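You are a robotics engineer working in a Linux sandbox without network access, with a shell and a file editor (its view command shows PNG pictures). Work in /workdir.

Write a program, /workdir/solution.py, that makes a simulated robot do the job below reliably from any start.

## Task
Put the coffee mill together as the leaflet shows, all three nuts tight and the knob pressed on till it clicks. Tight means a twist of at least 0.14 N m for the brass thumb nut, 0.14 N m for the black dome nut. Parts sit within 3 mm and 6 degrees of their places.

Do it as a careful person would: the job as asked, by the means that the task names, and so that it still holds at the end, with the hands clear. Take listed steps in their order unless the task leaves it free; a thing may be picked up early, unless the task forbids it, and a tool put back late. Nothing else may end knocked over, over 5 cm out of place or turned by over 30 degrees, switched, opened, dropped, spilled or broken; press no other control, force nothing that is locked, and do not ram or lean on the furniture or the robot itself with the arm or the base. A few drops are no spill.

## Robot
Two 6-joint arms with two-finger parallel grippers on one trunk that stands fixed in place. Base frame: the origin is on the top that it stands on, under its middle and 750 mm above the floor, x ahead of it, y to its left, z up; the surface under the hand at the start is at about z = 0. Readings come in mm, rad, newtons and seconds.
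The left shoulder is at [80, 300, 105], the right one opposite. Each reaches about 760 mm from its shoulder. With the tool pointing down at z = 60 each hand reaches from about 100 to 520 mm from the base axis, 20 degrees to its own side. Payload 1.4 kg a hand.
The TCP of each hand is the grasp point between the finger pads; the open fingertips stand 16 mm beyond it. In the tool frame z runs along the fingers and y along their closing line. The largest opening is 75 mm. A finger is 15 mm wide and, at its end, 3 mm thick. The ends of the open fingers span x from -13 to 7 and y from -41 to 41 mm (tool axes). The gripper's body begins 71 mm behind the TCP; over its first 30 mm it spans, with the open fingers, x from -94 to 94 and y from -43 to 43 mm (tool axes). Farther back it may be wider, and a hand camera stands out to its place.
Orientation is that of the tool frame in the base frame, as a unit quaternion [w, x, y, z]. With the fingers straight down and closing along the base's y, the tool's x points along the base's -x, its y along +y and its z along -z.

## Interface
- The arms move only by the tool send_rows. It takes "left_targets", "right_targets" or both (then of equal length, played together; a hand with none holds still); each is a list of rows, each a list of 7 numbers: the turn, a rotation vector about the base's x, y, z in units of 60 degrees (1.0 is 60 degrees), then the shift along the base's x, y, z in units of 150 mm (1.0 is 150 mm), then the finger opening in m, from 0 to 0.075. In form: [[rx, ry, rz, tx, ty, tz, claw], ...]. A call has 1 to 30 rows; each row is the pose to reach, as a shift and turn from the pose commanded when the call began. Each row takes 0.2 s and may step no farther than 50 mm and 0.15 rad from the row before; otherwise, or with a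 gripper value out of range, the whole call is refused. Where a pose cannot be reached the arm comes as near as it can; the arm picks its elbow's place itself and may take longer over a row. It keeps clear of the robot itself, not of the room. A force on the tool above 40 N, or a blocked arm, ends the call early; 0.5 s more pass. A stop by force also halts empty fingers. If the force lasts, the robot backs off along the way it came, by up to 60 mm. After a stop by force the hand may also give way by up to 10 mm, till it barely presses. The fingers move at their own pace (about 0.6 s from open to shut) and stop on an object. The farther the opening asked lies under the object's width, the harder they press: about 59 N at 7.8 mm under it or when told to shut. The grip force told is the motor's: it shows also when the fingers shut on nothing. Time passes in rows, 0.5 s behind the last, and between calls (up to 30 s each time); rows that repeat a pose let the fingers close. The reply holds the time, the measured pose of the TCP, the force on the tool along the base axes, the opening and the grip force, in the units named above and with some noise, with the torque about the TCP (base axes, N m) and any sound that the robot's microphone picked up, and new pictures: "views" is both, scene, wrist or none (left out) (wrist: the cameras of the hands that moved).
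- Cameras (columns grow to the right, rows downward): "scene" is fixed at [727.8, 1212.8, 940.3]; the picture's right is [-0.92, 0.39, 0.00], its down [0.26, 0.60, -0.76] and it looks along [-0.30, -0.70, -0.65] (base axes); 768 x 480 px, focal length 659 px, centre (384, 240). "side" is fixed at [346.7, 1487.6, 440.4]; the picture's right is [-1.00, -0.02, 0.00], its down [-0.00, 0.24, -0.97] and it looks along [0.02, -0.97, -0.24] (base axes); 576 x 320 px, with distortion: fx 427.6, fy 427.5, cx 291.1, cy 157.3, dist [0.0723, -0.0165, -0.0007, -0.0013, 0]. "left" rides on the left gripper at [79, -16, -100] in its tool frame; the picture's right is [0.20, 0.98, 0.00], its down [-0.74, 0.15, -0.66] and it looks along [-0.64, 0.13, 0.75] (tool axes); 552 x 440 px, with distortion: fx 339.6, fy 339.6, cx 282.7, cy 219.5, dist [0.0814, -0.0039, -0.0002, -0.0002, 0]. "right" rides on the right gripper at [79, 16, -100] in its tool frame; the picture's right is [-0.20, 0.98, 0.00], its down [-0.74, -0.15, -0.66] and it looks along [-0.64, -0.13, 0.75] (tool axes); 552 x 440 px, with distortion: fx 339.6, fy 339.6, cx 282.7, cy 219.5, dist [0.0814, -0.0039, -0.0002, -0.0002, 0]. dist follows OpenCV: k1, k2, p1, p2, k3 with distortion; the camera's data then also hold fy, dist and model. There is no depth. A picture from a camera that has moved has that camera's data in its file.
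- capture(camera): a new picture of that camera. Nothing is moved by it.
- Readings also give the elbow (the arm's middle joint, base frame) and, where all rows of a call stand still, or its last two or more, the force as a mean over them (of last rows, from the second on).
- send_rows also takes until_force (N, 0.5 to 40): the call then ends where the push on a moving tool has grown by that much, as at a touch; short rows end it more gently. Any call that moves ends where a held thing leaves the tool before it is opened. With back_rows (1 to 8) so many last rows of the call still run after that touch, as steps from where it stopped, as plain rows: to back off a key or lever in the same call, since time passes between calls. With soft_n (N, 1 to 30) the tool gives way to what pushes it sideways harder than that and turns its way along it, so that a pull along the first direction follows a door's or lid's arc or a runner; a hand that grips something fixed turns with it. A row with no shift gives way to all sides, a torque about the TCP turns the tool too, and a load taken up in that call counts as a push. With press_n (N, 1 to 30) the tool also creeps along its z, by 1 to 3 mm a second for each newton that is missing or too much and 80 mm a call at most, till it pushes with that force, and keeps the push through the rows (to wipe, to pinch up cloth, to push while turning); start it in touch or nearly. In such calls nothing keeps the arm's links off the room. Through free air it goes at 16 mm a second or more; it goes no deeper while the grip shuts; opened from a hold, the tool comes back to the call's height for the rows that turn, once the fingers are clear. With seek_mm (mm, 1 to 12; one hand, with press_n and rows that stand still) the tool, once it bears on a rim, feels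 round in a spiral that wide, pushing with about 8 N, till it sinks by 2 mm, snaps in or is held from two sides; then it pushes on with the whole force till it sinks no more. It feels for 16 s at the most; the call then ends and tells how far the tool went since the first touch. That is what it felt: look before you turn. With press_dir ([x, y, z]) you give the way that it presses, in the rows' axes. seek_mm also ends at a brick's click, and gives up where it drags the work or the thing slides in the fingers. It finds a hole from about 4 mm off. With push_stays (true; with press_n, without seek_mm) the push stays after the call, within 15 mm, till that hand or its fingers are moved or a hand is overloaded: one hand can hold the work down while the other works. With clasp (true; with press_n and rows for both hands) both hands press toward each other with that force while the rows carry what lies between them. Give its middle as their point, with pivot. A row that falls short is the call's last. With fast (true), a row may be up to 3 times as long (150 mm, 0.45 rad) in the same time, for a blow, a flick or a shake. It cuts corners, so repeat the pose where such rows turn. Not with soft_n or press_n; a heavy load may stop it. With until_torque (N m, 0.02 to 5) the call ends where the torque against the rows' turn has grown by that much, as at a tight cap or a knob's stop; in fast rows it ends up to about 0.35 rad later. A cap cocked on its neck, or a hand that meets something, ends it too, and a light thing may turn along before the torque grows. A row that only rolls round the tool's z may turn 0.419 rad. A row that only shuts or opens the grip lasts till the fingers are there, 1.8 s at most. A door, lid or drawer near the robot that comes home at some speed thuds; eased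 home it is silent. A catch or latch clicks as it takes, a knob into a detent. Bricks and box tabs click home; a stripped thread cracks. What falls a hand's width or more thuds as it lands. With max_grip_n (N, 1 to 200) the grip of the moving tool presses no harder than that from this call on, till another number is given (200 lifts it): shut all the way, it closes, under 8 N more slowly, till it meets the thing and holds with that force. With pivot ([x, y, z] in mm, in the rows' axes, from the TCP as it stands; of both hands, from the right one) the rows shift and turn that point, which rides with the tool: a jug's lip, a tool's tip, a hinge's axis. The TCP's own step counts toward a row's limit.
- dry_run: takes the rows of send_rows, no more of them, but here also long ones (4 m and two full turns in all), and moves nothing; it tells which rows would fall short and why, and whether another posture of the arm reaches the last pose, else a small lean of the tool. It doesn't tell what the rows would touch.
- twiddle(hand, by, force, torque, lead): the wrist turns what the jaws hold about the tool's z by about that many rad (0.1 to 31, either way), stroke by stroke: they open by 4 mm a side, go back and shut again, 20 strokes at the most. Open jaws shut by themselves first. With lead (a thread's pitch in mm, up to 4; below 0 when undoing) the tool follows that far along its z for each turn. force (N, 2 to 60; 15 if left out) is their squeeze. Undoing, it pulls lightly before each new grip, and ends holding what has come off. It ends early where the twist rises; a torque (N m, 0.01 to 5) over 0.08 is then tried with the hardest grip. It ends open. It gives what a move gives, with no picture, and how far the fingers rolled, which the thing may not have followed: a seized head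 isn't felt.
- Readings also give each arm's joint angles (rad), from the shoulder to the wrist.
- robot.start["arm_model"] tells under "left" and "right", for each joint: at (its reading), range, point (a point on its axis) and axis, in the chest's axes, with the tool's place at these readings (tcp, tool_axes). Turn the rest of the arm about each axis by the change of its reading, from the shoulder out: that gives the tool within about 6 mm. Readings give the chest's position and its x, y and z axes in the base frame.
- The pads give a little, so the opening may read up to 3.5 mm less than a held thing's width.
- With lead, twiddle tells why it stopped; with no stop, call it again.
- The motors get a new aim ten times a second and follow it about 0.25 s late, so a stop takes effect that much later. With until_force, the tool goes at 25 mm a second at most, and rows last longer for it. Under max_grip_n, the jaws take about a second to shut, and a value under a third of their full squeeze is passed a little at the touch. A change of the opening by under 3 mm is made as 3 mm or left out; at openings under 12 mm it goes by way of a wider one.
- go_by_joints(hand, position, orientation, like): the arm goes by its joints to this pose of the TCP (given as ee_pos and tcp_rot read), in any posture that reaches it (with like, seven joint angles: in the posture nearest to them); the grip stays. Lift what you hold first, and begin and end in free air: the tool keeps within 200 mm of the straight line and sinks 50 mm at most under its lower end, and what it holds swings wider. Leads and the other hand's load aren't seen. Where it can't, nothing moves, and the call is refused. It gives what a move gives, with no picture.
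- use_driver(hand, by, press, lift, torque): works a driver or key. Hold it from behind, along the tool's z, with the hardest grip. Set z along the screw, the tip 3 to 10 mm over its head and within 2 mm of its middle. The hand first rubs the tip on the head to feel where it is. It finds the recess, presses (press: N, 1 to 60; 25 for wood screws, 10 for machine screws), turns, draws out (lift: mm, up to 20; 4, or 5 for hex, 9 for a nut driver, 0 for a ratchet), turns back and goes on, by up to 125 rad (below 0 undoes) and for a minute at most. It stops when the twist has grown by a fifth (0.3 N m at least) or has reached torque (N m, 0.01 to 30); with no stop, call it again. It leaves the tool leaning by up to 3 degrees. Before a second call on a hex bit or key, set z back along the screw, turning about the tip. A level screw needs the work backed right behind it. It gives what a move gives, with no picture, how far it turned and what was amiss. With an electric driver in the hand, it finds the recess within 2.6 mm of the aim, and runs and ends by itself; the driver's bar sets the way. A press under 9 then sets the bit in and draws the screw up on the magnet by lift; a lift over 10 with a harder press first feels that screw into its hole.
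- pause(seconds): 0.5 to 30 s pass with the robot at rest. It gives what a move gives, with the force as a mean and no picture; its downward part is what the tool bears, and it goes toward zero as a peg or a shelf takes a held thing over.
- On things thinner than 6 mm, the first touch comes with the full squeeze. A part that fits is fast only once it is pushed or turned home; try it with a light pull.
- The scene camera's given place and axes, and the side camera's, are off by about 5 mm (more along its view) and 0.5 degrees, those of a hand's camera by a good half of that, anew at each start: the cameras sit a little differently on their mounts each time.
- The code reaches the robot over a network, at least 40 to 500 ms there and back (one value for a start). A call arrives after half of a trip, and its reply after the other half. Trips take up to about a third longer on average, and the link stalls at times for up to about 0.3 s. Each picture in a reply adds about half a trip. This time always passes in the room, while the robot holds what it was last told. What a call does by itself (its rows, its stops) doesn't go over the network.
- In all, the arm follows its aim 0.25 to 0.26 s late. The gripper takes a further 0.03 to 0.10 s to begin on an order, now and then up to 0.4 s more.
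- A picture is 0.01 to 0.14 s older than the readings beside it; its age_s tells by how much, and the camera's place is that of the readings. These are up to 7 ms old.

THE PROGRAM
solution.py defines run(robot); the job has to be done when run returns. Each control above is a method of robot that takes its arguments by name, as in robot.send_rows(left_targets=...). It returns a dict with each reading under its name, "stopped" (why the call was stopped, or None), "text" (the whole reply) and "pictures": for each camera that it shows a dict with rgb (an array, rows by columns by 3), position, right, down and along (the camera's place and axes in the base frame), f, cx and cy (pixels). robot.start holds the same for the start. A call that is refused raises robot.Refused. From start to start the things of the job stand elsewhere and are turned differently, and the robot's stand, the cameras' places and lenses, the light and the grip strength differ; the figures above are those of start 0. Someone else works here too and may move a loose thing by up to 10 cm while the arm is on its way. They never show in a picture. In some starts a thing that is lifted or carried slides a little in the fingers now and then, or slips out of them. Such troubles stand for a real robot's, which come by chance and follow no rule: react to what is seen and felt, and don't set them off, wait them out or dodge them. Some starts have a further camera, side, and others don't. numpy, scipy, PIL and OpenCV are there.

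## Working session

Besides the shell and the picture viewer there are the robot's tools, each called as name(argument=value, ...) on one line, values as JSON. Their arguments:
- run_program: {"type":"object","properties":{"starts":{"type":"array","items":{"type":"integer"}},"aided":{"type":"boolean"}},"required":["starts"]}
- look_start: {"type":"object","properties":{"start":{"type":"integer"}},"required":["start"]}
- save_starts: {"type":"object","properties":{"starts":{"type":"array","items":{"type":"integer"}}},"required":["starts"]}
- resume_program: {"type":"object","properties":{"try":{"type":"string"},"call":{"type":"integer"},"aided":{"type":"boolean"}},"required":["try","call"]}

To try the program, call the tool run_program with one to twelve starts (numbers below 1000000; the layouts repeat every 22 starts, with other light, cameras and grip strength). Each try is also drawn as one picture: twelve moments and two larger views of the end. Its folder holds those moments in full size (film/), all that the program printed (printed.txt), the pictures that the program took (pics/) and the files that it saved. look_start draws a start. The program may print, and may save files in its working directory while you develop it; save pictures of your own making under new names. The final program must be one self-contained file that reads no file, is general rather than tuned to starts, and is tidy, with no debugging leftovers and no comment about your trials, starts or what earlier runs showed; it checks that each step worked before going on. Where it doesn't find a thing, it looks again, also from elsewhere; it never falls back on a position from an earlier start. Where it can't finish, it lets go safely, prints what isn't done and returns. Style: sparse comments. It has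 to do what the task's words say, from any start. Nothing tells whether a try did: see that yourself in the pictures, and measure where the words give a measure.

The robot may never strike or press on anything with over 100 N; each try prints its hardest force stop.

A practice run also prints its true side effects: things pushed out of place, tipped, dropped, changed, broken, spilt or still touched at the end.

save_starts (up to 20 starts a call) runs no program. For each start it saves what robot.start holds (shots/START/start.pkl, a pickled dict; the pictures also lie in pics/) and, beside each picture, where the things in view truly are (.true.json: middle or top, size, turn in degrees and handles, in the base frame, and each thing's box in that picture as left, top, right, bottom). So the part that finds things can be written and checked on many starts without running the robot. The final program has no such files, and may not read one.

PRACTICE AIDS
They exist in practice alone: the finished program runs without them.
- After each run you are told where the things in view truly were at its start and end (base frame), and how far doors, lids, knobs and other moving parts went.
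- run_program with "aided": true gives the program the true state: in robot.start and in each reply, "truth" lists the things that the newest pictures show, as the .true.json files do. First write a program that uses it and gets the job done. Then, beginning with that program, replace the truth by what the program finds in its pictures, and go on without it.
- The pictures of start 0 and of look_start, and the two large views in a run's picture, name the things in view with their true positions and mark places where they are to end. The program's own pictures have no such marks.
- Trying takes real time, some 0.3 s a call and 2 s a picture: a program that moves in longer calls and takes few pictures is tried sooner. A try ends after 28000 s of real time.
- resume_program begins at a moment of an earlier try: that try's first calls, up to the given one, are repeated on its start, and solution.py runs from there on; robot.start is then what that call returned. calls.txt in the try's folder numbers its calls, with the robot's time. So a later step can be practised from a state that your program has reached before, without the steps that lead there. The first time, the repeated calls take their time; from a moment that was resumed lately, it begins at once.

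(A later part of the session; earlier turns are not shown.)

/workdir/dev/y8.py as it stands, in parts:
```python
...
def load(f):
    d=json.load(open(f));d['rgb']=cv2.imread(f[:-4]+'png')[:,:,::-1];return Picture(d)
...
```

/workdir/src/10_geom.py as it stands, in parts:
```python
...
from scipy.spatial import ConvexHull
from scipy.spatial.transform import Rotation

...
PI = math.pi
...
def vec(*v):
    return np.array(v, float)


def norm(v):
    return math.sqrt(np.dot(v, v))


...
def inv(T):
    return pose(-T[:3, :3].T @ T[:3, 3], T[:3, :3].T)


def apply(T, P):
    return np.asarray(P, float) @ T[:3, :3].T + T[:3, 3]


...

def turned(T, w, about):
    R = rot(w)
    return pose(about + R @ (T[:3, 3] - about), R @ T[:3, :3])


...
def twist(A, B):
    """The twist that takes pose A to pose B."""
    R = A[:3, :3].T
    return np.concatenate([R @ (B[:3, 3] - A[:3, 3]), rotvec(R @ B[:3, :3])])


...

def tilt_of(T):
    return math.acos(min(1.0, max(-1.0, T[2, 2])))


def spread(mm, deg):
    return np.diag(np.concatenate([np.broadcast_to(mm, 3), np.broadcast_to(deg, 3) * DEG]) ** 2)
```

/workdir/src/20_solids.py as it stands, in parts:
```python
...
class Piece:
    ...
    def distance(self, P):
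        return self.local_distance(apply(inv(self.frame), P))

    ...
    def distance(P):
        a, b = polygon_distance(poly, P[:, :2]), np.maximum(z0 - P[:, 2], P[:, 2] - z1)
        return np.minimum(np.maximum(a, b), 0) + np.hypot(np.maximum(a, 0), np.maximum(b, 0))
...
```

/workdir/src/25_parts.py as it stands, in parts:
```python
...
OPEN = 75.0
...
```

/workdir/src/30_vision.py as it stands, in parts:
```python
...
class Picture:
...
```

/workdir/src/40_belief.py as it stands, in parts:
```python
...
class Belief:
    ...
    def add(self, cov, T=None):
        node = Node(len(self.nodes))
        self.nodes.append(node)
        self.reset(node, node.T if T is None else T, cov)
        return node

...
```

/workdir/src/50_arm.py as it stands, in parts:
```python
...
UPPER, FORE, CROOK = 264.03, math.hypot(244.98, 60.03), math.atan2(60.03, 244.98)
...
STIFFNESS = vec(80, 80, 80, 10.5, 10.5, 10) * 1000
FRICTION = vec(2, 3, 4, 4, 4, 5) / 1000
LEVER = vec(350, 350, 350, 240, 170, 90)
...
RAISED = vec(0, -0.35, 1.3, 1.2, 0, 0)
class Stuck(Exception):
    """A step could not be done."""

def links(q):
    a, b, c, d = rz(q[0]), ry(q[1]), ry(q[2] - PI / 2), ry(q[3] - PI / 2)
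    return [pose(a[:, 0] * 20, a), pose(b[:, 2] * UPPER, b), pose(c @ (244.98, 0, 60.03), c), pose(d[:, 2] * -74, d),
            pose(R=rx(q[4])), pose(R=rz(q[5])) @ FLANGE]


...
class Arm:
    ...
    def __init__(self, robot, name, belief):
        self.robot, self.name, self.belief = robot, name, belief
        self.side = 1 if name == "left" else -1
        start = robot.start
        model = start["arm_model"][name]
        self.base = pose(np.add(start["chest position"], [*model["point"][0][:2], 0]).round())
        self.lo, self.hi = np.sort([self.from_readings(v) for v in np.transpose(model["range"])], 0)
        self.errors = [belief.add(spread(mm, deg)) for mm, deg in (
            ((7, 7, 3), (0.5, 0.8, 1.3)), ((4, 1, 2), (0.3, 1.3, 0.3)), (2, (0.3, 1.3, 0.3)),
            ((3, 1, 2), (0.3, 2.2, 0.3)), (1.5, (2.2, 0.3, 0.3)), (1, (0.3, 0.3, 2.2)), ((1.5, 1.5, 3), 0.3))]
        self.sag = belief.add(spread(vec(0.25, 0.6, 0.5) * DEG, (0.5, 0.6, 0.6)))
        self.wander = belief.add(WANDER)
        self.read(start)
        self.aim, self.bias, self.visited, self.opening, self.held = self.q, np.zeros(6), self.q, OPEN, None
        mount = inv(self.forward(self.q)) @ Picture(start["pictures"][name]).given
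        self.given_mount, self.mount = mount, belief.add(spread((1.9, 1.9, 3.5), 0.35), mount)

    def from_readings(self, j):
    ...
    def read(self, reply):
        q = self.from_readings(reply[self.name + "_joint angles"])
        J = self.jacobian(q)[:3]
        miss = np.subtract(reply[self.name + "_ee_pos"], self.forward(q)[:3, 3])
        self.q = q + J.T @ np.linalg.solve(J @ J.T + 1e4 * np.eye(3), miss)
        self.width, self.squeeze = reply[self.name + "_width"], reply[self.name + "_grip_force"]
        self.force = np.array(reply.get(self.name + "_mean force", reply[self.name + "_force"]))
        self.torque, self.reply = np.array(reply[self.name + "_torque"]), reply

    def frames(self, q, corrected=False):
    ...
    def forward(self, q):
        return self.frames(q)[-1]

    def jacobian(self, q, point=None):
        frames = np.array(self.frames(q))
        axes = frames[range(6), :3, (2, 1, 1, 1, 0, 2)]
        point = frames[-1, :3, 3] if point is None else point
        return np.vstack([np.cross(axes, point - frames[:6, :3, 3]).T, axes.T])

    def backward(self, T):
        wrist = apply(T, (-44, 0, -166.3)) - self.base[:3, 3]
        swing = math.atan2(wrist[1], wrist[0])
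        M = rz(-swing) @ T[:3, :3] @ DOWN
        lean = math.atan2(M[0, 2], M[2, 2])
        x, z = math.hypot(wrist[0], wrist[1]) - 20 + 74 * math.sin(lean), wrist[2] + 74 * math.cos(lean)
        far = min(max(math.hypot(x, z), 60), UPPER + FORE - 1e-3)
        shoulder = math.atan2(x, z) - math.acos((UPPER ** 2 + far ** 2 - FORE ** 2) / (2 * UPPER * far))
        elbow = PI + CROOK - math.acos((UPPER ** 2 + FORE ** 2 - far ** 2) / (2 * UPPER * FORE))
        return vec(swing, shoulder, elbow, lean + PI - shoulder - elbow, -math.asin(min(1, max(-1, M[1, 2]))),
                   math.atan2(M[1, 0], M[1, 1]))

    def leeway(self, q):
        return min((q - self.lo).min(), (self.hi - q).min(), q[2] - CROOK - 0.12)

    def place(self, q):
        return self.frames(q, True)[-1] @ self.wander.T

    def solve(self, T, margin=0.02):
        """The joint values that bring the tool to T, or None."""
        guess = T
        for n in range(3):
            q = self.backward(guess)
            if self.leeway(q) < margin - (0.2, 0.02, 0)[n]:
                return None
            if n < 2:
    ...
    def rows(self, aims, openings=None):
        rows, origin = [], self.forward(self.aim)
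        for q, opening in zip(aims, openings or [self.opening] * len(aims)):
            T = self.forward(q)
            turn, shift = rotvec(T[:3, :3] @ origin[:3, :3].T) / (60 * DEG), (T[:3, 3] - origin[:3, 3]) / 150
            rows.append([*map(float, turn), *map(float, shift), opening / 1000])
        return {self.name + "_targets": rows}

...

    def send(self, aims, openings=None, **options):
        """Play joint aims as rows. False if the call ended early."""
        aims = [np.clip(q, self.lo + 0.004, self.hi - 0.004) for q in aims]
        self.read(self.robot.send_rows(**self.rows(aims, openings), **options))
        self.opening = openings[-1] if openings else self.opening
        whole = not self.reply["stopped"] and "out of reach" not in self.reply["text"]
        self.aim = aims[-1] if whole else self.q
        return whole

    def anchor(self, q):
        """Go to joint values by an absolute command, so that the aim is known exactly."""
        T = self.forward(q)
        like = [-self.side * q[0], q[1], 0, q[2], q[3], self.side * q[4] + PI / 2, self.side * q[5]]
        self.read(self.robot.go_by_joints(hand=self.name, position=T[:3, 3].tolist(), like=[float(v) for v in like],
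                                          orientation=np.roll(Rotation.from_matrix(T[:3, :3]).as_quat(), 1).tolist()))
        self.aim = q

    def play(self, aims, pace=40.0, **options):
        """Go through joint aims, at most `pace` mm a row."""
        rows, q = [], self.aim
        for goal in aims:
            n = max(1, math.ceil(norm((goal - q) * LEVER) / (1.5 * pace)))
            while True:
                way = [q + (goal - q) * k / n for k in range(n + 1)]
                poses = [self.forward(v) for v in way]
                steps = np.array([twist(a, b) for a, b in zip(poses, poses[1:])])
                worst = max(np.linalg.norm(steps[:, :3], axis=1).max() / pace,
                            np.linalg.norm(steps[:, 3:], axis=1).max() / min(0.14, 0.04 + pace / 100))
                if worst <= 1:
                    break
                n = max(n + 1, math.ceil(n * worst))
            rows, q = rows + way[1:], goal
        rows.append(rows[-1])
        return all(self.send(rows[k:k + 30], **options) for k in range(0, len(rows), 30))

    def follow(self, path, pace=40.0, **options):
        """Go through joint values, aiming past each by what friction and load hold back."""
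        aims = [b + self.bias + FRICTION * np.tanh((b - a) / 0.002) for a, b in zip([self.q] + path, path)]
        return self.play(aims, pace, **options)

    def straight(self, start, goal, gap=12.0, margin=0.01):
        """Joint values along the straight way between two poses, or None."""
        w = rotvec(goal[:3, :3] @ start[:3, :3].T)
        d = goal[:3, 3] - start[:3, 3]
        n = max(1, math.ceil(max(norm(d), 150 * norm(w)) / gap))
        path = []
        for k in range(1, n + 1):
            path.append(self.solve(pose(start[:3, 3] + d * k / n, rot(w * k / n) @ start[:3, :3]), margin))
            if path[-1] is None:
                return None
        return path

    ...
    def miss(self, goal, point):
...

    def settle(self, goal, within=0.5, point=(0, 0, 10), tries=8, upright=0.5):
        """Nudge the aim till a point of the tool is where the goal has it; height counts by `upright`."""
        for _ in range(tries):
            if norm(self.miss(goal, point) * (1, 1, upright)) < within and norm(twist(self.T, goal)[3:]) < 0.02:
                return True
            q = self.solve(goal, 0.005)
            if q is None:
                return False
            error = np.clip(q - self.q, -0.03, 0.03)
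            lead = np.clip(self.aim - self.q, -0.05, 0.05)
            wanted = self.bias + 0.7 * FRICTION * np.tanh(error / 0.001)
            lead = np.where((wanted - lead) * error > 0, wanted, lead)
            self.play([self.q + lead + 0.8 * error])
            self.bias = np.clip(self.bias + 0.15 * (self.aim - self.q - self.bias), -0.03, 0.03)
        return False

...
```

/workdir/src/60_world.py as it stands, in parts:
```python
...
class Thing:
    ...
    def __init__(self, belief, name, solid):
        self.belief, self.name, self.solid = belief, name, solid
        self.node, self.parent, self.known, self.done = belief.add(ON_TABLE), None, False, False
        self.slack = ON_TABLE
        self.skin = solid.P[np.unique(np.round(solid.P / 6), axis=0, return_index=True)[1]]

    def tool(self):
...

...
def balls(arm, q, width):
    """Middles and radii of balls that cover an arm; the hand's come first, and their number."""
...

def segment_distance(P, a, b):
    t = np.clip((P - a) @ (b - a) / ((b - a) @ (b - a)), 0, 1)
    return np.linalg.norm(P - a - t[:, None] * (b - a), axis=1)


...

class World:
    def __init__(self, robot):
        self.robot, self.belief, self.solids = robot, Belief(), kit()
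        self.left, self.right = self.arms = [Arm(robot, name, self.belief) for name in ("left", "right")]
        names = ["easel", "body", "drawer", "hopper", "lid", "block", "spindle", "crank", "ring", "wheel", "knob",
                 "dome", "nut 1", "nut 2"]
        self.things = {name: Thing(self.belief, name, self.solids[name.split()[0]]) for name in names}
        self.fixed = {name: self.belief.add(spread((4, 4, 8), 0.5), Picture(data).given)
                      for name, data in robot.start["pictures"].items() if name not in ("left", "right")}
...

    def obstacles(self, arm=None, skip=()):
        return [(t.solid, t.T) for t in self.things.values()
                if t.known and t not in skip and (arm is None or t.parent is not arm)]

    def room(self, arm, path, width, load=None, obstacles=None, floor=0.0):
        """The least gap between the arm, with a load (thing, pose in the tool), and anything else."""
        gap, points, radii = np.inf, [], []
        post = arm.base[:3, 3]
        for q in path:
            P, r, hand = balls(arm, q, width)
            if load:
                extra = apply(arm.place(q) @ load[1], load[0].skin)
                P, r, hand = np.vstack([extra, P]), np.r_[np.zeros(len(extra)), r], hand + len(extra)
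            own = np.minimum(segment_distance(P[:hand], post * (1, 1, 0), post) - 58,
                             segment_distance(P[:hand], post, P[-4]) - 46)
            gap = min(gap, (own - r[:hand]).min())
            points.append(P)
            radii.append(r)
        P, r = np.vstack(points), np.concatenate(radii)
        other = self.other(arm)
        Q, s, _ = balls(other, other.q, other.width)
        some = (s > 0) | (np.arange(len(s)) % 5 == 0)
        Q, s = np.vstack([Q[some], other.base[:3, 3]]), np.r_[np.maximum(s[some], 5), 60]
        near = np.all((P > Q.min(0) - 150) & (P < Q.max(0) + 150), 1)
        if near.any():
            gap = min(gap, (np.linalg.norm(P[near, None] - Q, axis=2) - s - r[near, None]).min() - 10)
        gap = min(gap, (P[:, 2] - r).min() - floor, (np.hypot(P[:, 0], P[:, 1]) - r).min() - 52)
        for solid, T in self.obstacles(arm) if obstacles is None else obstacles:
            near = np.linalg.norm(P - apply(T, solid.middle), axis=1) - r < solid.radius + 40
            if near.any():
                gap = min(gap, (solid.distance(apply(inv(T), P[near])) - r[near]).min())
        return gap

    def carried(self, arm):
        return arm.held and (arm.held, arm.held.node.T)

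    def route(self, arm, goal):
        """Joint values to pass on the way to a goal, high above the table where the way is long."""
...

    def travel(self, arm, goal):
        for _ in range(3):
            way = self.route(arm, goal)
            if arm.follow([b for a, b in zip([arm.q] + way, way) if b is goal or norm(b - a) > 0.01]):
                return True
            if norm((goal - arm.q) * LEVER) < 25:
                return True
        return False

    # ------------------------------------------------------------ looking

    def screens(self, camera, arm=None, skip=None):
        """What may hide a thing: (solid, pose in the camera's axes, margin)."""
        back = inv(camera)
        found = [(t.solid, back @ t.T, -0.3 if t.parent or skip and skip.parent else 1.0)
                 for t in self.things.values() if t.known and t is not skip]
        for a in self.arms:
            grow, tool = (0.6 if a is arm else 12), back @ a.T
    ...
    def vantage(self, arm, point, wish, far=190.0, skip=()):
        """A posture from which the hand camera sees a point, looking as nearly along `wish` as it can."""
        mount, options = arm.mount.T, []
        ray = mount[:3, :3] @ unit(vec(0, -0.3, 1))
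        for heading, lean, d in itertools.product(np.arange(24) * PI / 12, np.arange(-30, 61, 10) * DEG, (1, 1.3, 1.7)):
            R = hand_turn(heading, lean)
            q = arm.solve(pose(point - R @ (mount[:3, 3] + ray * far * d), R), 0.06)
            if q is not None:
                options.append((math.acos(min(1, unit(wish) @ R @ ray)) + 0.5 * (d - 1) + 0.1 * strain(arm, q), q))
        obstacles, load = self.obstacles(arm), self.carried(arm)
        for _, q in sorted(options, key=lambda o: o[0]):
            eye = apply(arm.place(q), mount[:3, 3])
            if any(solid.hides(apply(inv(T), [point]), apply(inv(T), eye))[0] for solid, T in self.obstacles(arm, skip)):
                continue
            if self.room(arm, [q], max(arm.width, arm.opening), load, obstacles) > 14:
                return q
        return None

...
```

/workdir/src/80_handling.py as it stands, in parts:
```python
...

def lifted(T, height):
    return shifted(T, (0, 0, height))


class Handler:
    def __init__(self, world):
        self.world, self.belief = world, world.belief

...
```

View /workdir/view/a.png

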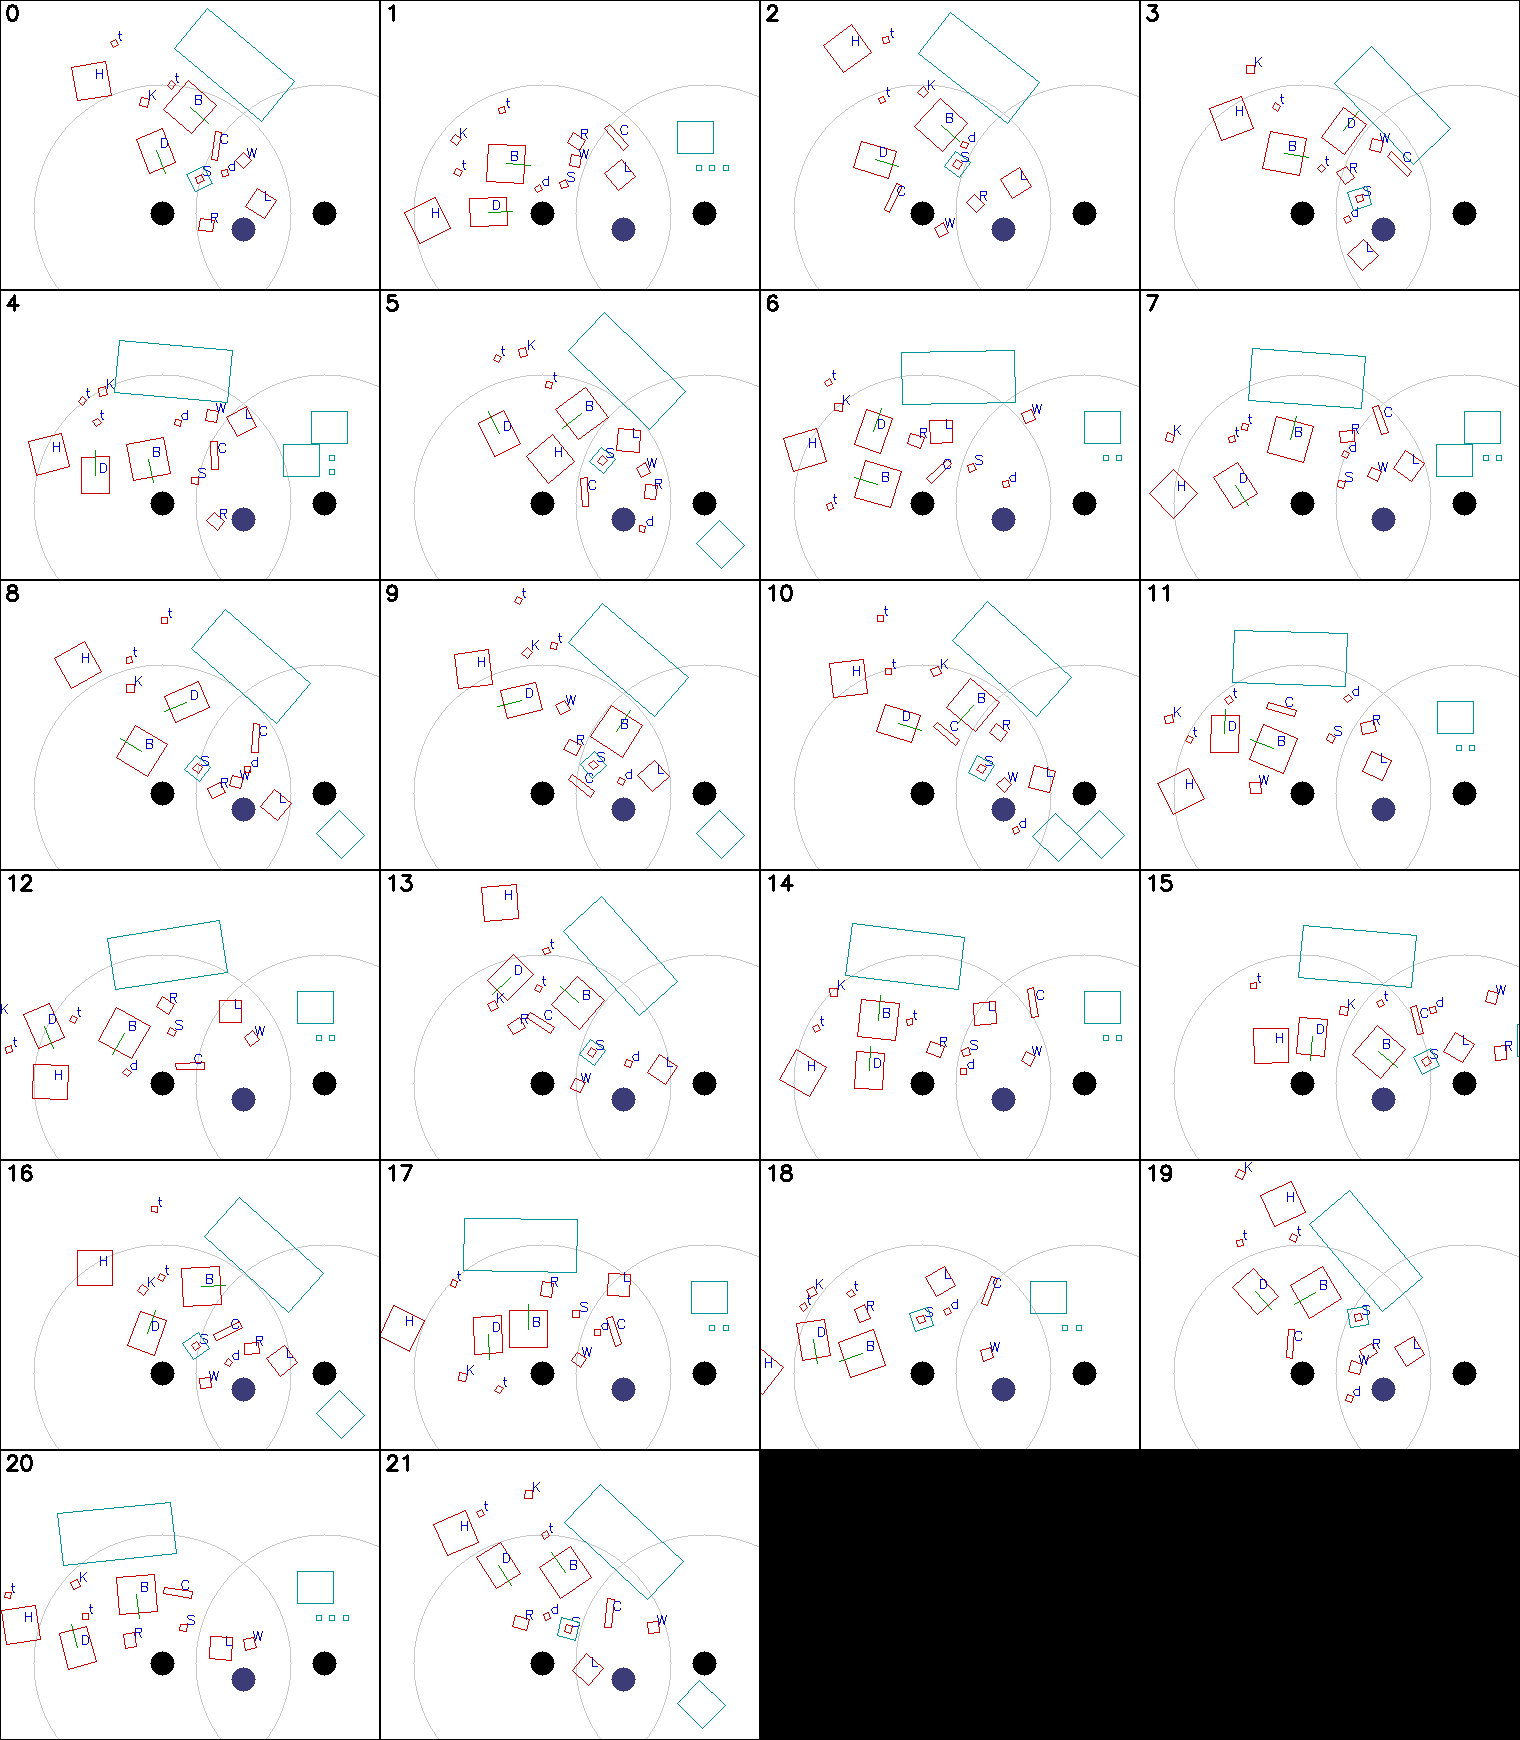

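```bash
cd /workdir && cp -r src src_old1 && python - <<'E'
import re
def sub(f,a,b):
    s=open(f).read(); assert s.count(a)==1,(f,a,s.count(a)); open(f,'w').write(s.replace(a,b))
def between(f,a,b,new):
    s=open(f).read(); i=s.index(a); j=s.index(b,i); open(f,'w').write(s[:i]+new+s[j:])
f='src/10_geom.py'
sub(f,"from scipy.spatial.transform","from scipy.spatial.distance import cdist\nfrom scipy.spatial.transform")
sub(f,"def turned(T","""def lifted(T, height):
    T = np.array(T)
    T[..., 2, 3] += height
    return T


def turned(T""")
sub(f,"def tilt_of(T)","""def bearing(v):
    return math.atan2(v[1], v[0])


def tilt_of(T)""")
f='src/50_arm.py'
sub(f,'''def links(q):''','''class Slipped(Stuck):
    """A held part has left the fingers."""


def links(q):''')
sub(f,'''        self.aim, self.bias, self.visited, self.opening, self.held = self.q, np.zeros(6), self.q, OPEN, None
        mount = inv(self.forward(self.q)) @ Picture(start["pictures"][name]).given
        self.given_mount, self.mount = mount, belief.add(spread((1.9, 1.9, 3.5), 0.35), mount)
''','''        self.aim, self.bias, self.visited, self.opening = self.q, np.zeros(6), self.q, OPEN
        self.held, self.held_width, self.load, self.heard = None, 0.0, 0.0, ""
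        self.rest = RAISED + vec(1.1 if name == "left" else -0.5, 0, 0, 0, 0, 0)
        mount = inv(self.forward(self.q)) @ Picture(start["pictures"][name]).given
        self.mount = belief.add(spread((1.9, 1.9, 3.5), 0.35), mount)
''')
sub(f,'''        self.torque, self.reply = np.array(reply[self.name + "_torque"]), reply
''','''        self.torque = np.array(reply[self.name + "_torque"])
''')
between(f,"    def backward(self, T):","    def place(self, q):",'''    def backward(self, T):
        """Joint values of the flawless arm for a pose, or for an array of poses."""
        M = T[..., :3, :3] * (-1, 1, -1)
        x, y, z = np.moveaxis(T[..., :3, 3] + M @ (44, 0, 166.3) - self.base[:3, 3], -1, 0)
        swing = np.arctan2(y, x)
        c, s = np.cos(swing)[..., None], np.sin(swing)[..., None]
        ahead, across = c * M[..., 0, :] + s * M[..., 1, :], c * M[..., 1, :] - s * M[..., 0, :]
        lean = np.arctan2(ahead[..., 2], M[..., 2, 2])
        x, z = np.hypot(x, y) - 20 + 74 * np.sin(lean), z + 74 * np.cos(lean)
        far = np.clip(np.hypot(x, z), 60, UPPER + FORE - 1e-3)
        shoulder = np.arctan2(x, z) - np.arccos((UPPER ** 2 + far ** 2 - FORE ** 2) / (2 * UPPER * far))
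        elbow = PI + CROOK - np.arccos((UPPER ** 2 + FORE ** 2 - far ** 2) / (2 * UPPER * FORE))
        return np.stack([swing, shoulder, elbow, lean + PI - shoulder - elbow,
                         -np.arcsin(np.clip(across[..., 2], -1, 1)), np.arctan2(across[..., 0], across[..., 1])], -1)

    def leeway(self, q):
        return np.minimum(np.minimum(q - self.lo, self.hi - q).min(-1), q[..., 2] - CROOK - 0.12)

    def strain(self, q):
        """How awkward a posture is; infinite near the joints' limits."""
        leeway = self.leeway(q)
        cost = 0.15 * q[..., 5] ** 2 + 0.6 * q[..., 4] ** 2 + 0.04 / np.maximum(leeway, 0.01)
        return np.where(leeway > 0.04, cost, np.inf)

''')
between(f,"    def send(self, aims","    def play(self",'''    def send(self, aims, openings=None, **options):
        """Play joint aims as rows. False if the call ended early."""
        aims = [np.clip(q, self.lo + 0.004, self.hi - 0.004) for q in aims]
        reply = self.robot.send_rows(**self.rows(aims, openings), **options)
        self.read(reply)
        self.aim, self.opening = aims[-1], openings[-1] if openings else self.opening
        self.heard += reply["text"]
        whole = not reply["stopped"] and "out of reach" not in reply["text"]
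        if not whole:
            self.anchor(self.q + self.lead(self.q))
        if self.held and self.width < self.held_width - 4:
            raise Slipped(f"the {self.held.name} slipped out of the fingers")
        return whole

    def anchor(self, q):
        """Go to joint values by an absolute command, so that the aim is known exactly."""
        q = np.clip(q, self.lo + 0.01, self.hi - 0.01)
        T = self.forward(q)
        like = [-self.side * q[0], q[1], 0, q[2], q[3], self.side * q[4] + PI / 2, self.side * q[5]]
        turn = np.roll(Rotation.from_matrix(T[:3, :3]).as_quat(), 1)
        try:
            self.read(self.robot.go_by_joints(hand=self.name, position=T[:3, 3].tolist(), orientation=turn.tolist(),
                                              like=[float(v) for v in like]))
            self.aim = q
        except self.robot.Refused:
            self.aim = self.q

''')
between(f,"    def follow(self","    def straight(self",'''    def lead(self, q):
        """How far the aim must lead the joints to bear the load."""
        return self.bias + (self.jacobian(q)[2] * self.load / STIFFNESS if self.load else 0)

    def follow(self, path, pace=40.0, **options):
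        """Go through joint values, aiming past each by what friction and load hold back."""
        aims = [b + self.lead(b) + FRICTION * np.tanh((b - a) / 0.002) for a, b in zip([self.q] + path, path)]
        return self.play(aims, pace, **options)

''')
s=open(f).read(); s=s[:s.index("    def settle(self")]+'''    def settle(self, goal, within=0.5, point=(0, 0, 10), tries=3, counts=(1, 1, 1)):
        """Nudge the aim till a point of the tool is where the goal has it, along the axes that count."""
        for _ in range(tries):
            q = self.solve(goal, 0.005)
            if q is None or norm(self.miss(goal, point) * counts) < within and norm(twist(self.T, goal)[3:]) < 0.02:
                return
            error = np.clip(q - self.q, -0.03, 0.03)
            lead = np.clip(self.aim - self.q, -0.05, 0.05)
            wanted = self.bias + 0.7 * FRICTION * np.tanh(error / 0.001)
            lead = np.where((wanted - lead) * error > 0, wanted, lead)
            if not self.play([self.q + lead + 0.8 * error]):
                return
            self.bias = np.clip(self.bias + 0.15 * (self.aim - self.q - self.bias), -0.03, 0.03)

    def yielded(self, q, force, point):
        """How far the aim must lead the joints to press with this force at a point of the tool."""
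        return force @ self.jacobian(q, apply(self.forward(q), point))[:3] / STIFFNESS

    def jaws(self, opening, force=200):
        self.send([self.aim] * 4, [float(min(max(opening, 0.0), OPEN))] * 4, max_grip_n=force)


'''
open(f,'w').write(s)

f='src/60_world.py'
sub(f,"        self.belief, self.name, self.solid = belief, name, solid\n","        self.belief, self.name, self.kind, self.solid = belief, name, name.split()[0], solid\n")
between(f,"def segment_distance","class World",'''def outer_balls(arm, q, width):
    P, r, _ = balls(arm, q, width)
    some = (r > 0) | (np.arange(len(r)) % 5 == 0)
    return np.vstack([np.c_[P[some], np.maximum(r[some], 5)], [*arm.base[:3, 3], 60]])


def apart(a, b):
    return (cdist(a[:, :3], b[:, :3]) - a[:, 3:] - b[:, 3]).min()


def segment_distance(P, a, b):
    t = np.clip((P - a) @ (b - a) / ((b - a) @ (b - a)), 0, 1)
    return np.linalg.norm(P - a - t[:, None] * (b - a), axis=1)


''')
between(f,"    def obstacles(self","    def carried(",'''    def obstacles(self, arm=None, skip=()):
        return [(t.solid, t.T) for t in self.things.values()
                if t.known and t not in skip and (arm is None or t.parent is not arm)]

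    def room(self, arm, path, width, load=None, obstacles=None, floor=0.0, alone=False):
        """The least gap between the arm, with a load (thing, pose in the tool), and anything else."""
        gap, points, radii = np.inf, [], []
        post = arm.base[:3, 3]
        for q in path:
            P, r, hand = balls(arm, q, width)
            if load:
                extra = apply(arm.place(q) @ load[1], load[0].skin)
                P, r, hand = np.vstack([extra, P]), np.r_[np.zeros(len(extra)), r], hand + len(extra)
            own = np.minimum(segment_distance(P[:hand], post * (1, 1, 0), post) - 58,
                             segment_distance(P[:hand], post, P[-4]) - 46)
            gap = min(gap, (own - r[:hand]).min())
            points.append(P)
            radii.append(r)
        P, r = np.vstack(points), np.concatenate(radii)
        other = self.other(arm)
        Q = outer_balls(other, other.rest if alone else other.q, other.width)
        near = np.all((P > Q[:, :3].min(0) - 150) & (P < Q[:, :3].max(0) + 150), 1)
        if near.any():
            gap = min(gap, apart(np.c_[P, r][near], Q) - 10)
        gap = min(gap, (P[:, 2] - r).min() - floor, (np.hypot(P[:, 0], P[:, 1]) - r).min() - 52)
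        for solid, T in self.obstacles(arm) if obstacles is None else obstacles:
            near = np.linalg.norm(P - apply(T, solid.middle), axis=1) - r < solid.radius + 40
            if near.any():
                gap = min(gap, (solid.distance(apply(inv(T), P[near])) - r[near]).min())
        return gap

''')
sub(f,"0.1 * strain(arm, q)","0.1 * arm.strain(q)")
between(f,"    def travel(self","    # ------------------------------------------------------------ looking",'''    def travel(self, arm, goal, alone=True):
        """Take the arm to joint values; the other arm first makes way unless both are at work."""
        if goal is None:
            raise Stuck(f"the {arm.name} hand cannot reach")
        if alone:
            self.park(self.other(arm))
        for _ in range(3):
            way = self.route(arm, goal)
            whole = arm.follow([b for a, b in zip([arm.q] + way, way) if b is goal or norm(b - a) > 0.01])
            if whole or norm((goal - arm.q) * LEVER) < 25:
                return
        raise Stuck(f"the {arm.name} arm is held up")

    def park(self, arm):
        if norm((arm.q - arm.rest) * LEVER) > 30:
            self.travel(arm, arm.rest, False)

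''')
E
sed -n 1,200p runs/021_start11/log.txt | cut -c1-200 | head -60; grep -h -i "sound\|click\|thud" runs/*/log.txt runs/*/printed.txt 2>/dev/null | cut -c1-260 | head
```

```text
plan lid [-1.17 -0.01  2.27  0.55 -0.07 -0.05] [ 0.53 -0.44  2.1   1.15  0.02  0.16]
   see#173 lid s0.82 p0.77 inn [ 0.1 -0.7  2.1 -0.1  0.3  0.3] 
   see#175 lid s0.82 p1.00 inn [-0.2  0.8  0.4  0.2  0.2 -3.3] 
   see#179 lid s0.81 p0.94 inn [ 0.   0.1  0.3  0.2  0.2 -0.9] 
   see#189 lid s0.84 p0.87 inn [ 0.1  0.1 -0.   0.   0.  -0.2] 
width 28.1 57.7
   truth lid [162.0, 24.0, 51.0] 65.0 1 [43.0, 58.0] est-true [-0.1 -0.4  0.1] yaw 64.8 tilt 0.5
   see#191 lid s0.77 p0.87 inn [ 0.1  0.2  0.2  0.2  0.1 -0.7] 
   see#191 body FAILED p0.09
   see#191 hopper s0.74 p0.41 inn [-1.  -0.7  0.5 -0.1 -0.1 -0.1] 
   see#191 spindle s0.58 p0.40 inn [ 0.4  0.3  0.3  0.3 -0.   0.1] 
   see#191 ring s0.67 p0.16 inn [-0.9 -1.6  0.3  1.  -1.5  0.3] MOVED
   see#193 lid s0.78 p0.87 inn [ 0.1  0.1  0.1  0.1  0.  -1.4] 
   see#193 body FAILED p0.09
   see#193 hopper s0.71 p0.44 inn [-0.2 -0.6  0.9 -0.4  0.1  0.3] 
   see#193 spindle FAILED p0.36
   see#193 ring s0.58 p0.19 inn [ 0.1 -0.6  0.1  0.1 -1.6  0.1] 
   gate 45 [ 0.4  0.2 48.1  0.   0.  -0.2]
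   sink [ 0.1 -0.2 40.8  0.1 -0.   0. ] [1.2 0.5 1.2]
   see#196 lid s0.73 p0.86 inn [ 0.1  0.2  0.2  0.  -0.   0.3] 
   see#196 body FAILED p0.10
   see#196 hopper s0.69 p0.43 inn [-1.  -0.9  0.1 -0.6  0.3 -0. ] 
   see#196 spindle s0.60 p0.32 inn [-0.1  0.1  0.3  0.2  0.4  0.1] 
   see#196 ring FAILED p0.15
   gate 32.4 [ 0.1 -0.1 35.5  0.2  0.   0. ]
   sink [-1.3 -0.6 33.2 -0.3  0.8 -0. ] [ 0.6 -0.2  4.8]
   see#198 lid s0.73 p0.86 inn [ 0.1  0.1  0.1  0.1 -0.   0.1] 
   see#198 body FAILED p0.10
   see#198 hopper s0.71 p0.41 inn [ 0.1 -0.6  0.3 -0.4  0.1  0. ] 
   see#198 spindle FAILED p0.34
   see#198 ring FAILED p0.14
   look [-1.2 -0.7 33.2 -0.3  0.8 -0. ]
   told [-1.5 -1.  32.7 -0.3  0.8 -0. ]
    peck 32.4 [0. 0.] [ 0.3 -1.1 27.6  0.3 -0.3  0.1] [ 1.   0.2 -0.1]
   gate 24 [ 0.3 -1.1 27.6  0.3 -0.3  0.1]
   sink [ 0.2 -1.5 19.7  0.3 -0.2  0. ] [1.  0.6 0.2]
   home [-0.6 -0.9  0.3  0.1  0.3 -0.1] [-0.2  1.   4. ]
lowered lid True
   see#202 lid s0.73 p0.78 inn [ 0.1  0.1  0.1 -0.2  0.1  0.3] 
   see#202 body s0.81 p0.13 inn [-0.9  0.8 -0.1  0.2  0.2 -0.5] 
   see#202 hopper s0.70 p0.23 inn [ 0.1  0.2  0.3 -0.1 -0.2 -0.1] 
   see#202 spindle s0.64 p0.41 inn [ 0.1 -0.6  0.6 -0.  -0.4 -0.4] 
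 look [-0.3 -0.8  0.3 -0.2  0.2  0.3]
   truth lid [226.0, 408.0, 129.0] 175.0 0 [122.0, 137.0] est-true [-0.1 -1.3  0.2] yaw 175.5 tilt 0.5
   see#206 body FAILED p0.10
   see#206 hopper s0.71 p0.14 inn [-0.4  0.5  0.2  0.3  0.3  0.4] 
   see#206 lid s0.76 p0.93 inn [-0.2 -0.9  0.3 -0.3  0.4 -1.2] 
   see#206 spindle s0.60 p0.41 inn [ 0.3 -0.3  0.1 -0.3 -0.2  0.4] 
   truth lid [226.0, 408.0, 129.0] 175.0 0 [122.0, 136.0] est-true [-0.2 -1.5 -0. ] yaw 175.3 tilt 0.4
 final [-0.1 -0.6  0.1 -0.1  0.2  0. ]
== CK put_lid call 206 real 82
plan wheel [ 1.4  -0.4   2.56  0.77  0.08  0.45] [ 0.56 -0.34  1.99  1.26 -0.    0.14]
   see#210 wheel s0.50 p1.00 inn [-0.9  1.4  0.5  0.1  0.2 -2.7] 
   see#210 body FAILED p0.00
   see#212 wheel s0.52 p1.00 inn [-0.2  1.1  0.4 -0.  -0.  -1. ] 
   see#215 wheel s0.54 p1.00 inn [ 0.1  0.7  0.5  0.1 -0.   0. ] 
   see#218 wheel s0.52 p0.82 inn [ 0.  -0.1  0.1  0.7  0.4  0.4] 
width 37.8 57.8
   truth wheel [79.0, 472.0, 49.0] -178.0 0 [44.0, 54.0] est-true [-0.1  0.1  0.2] yaw -177.6 tilt 0.4
   see#220 wheel s0.48 p0.82 inn [ 0.1 -0.1 -0.1 -0.   0.3  0.2] 
```

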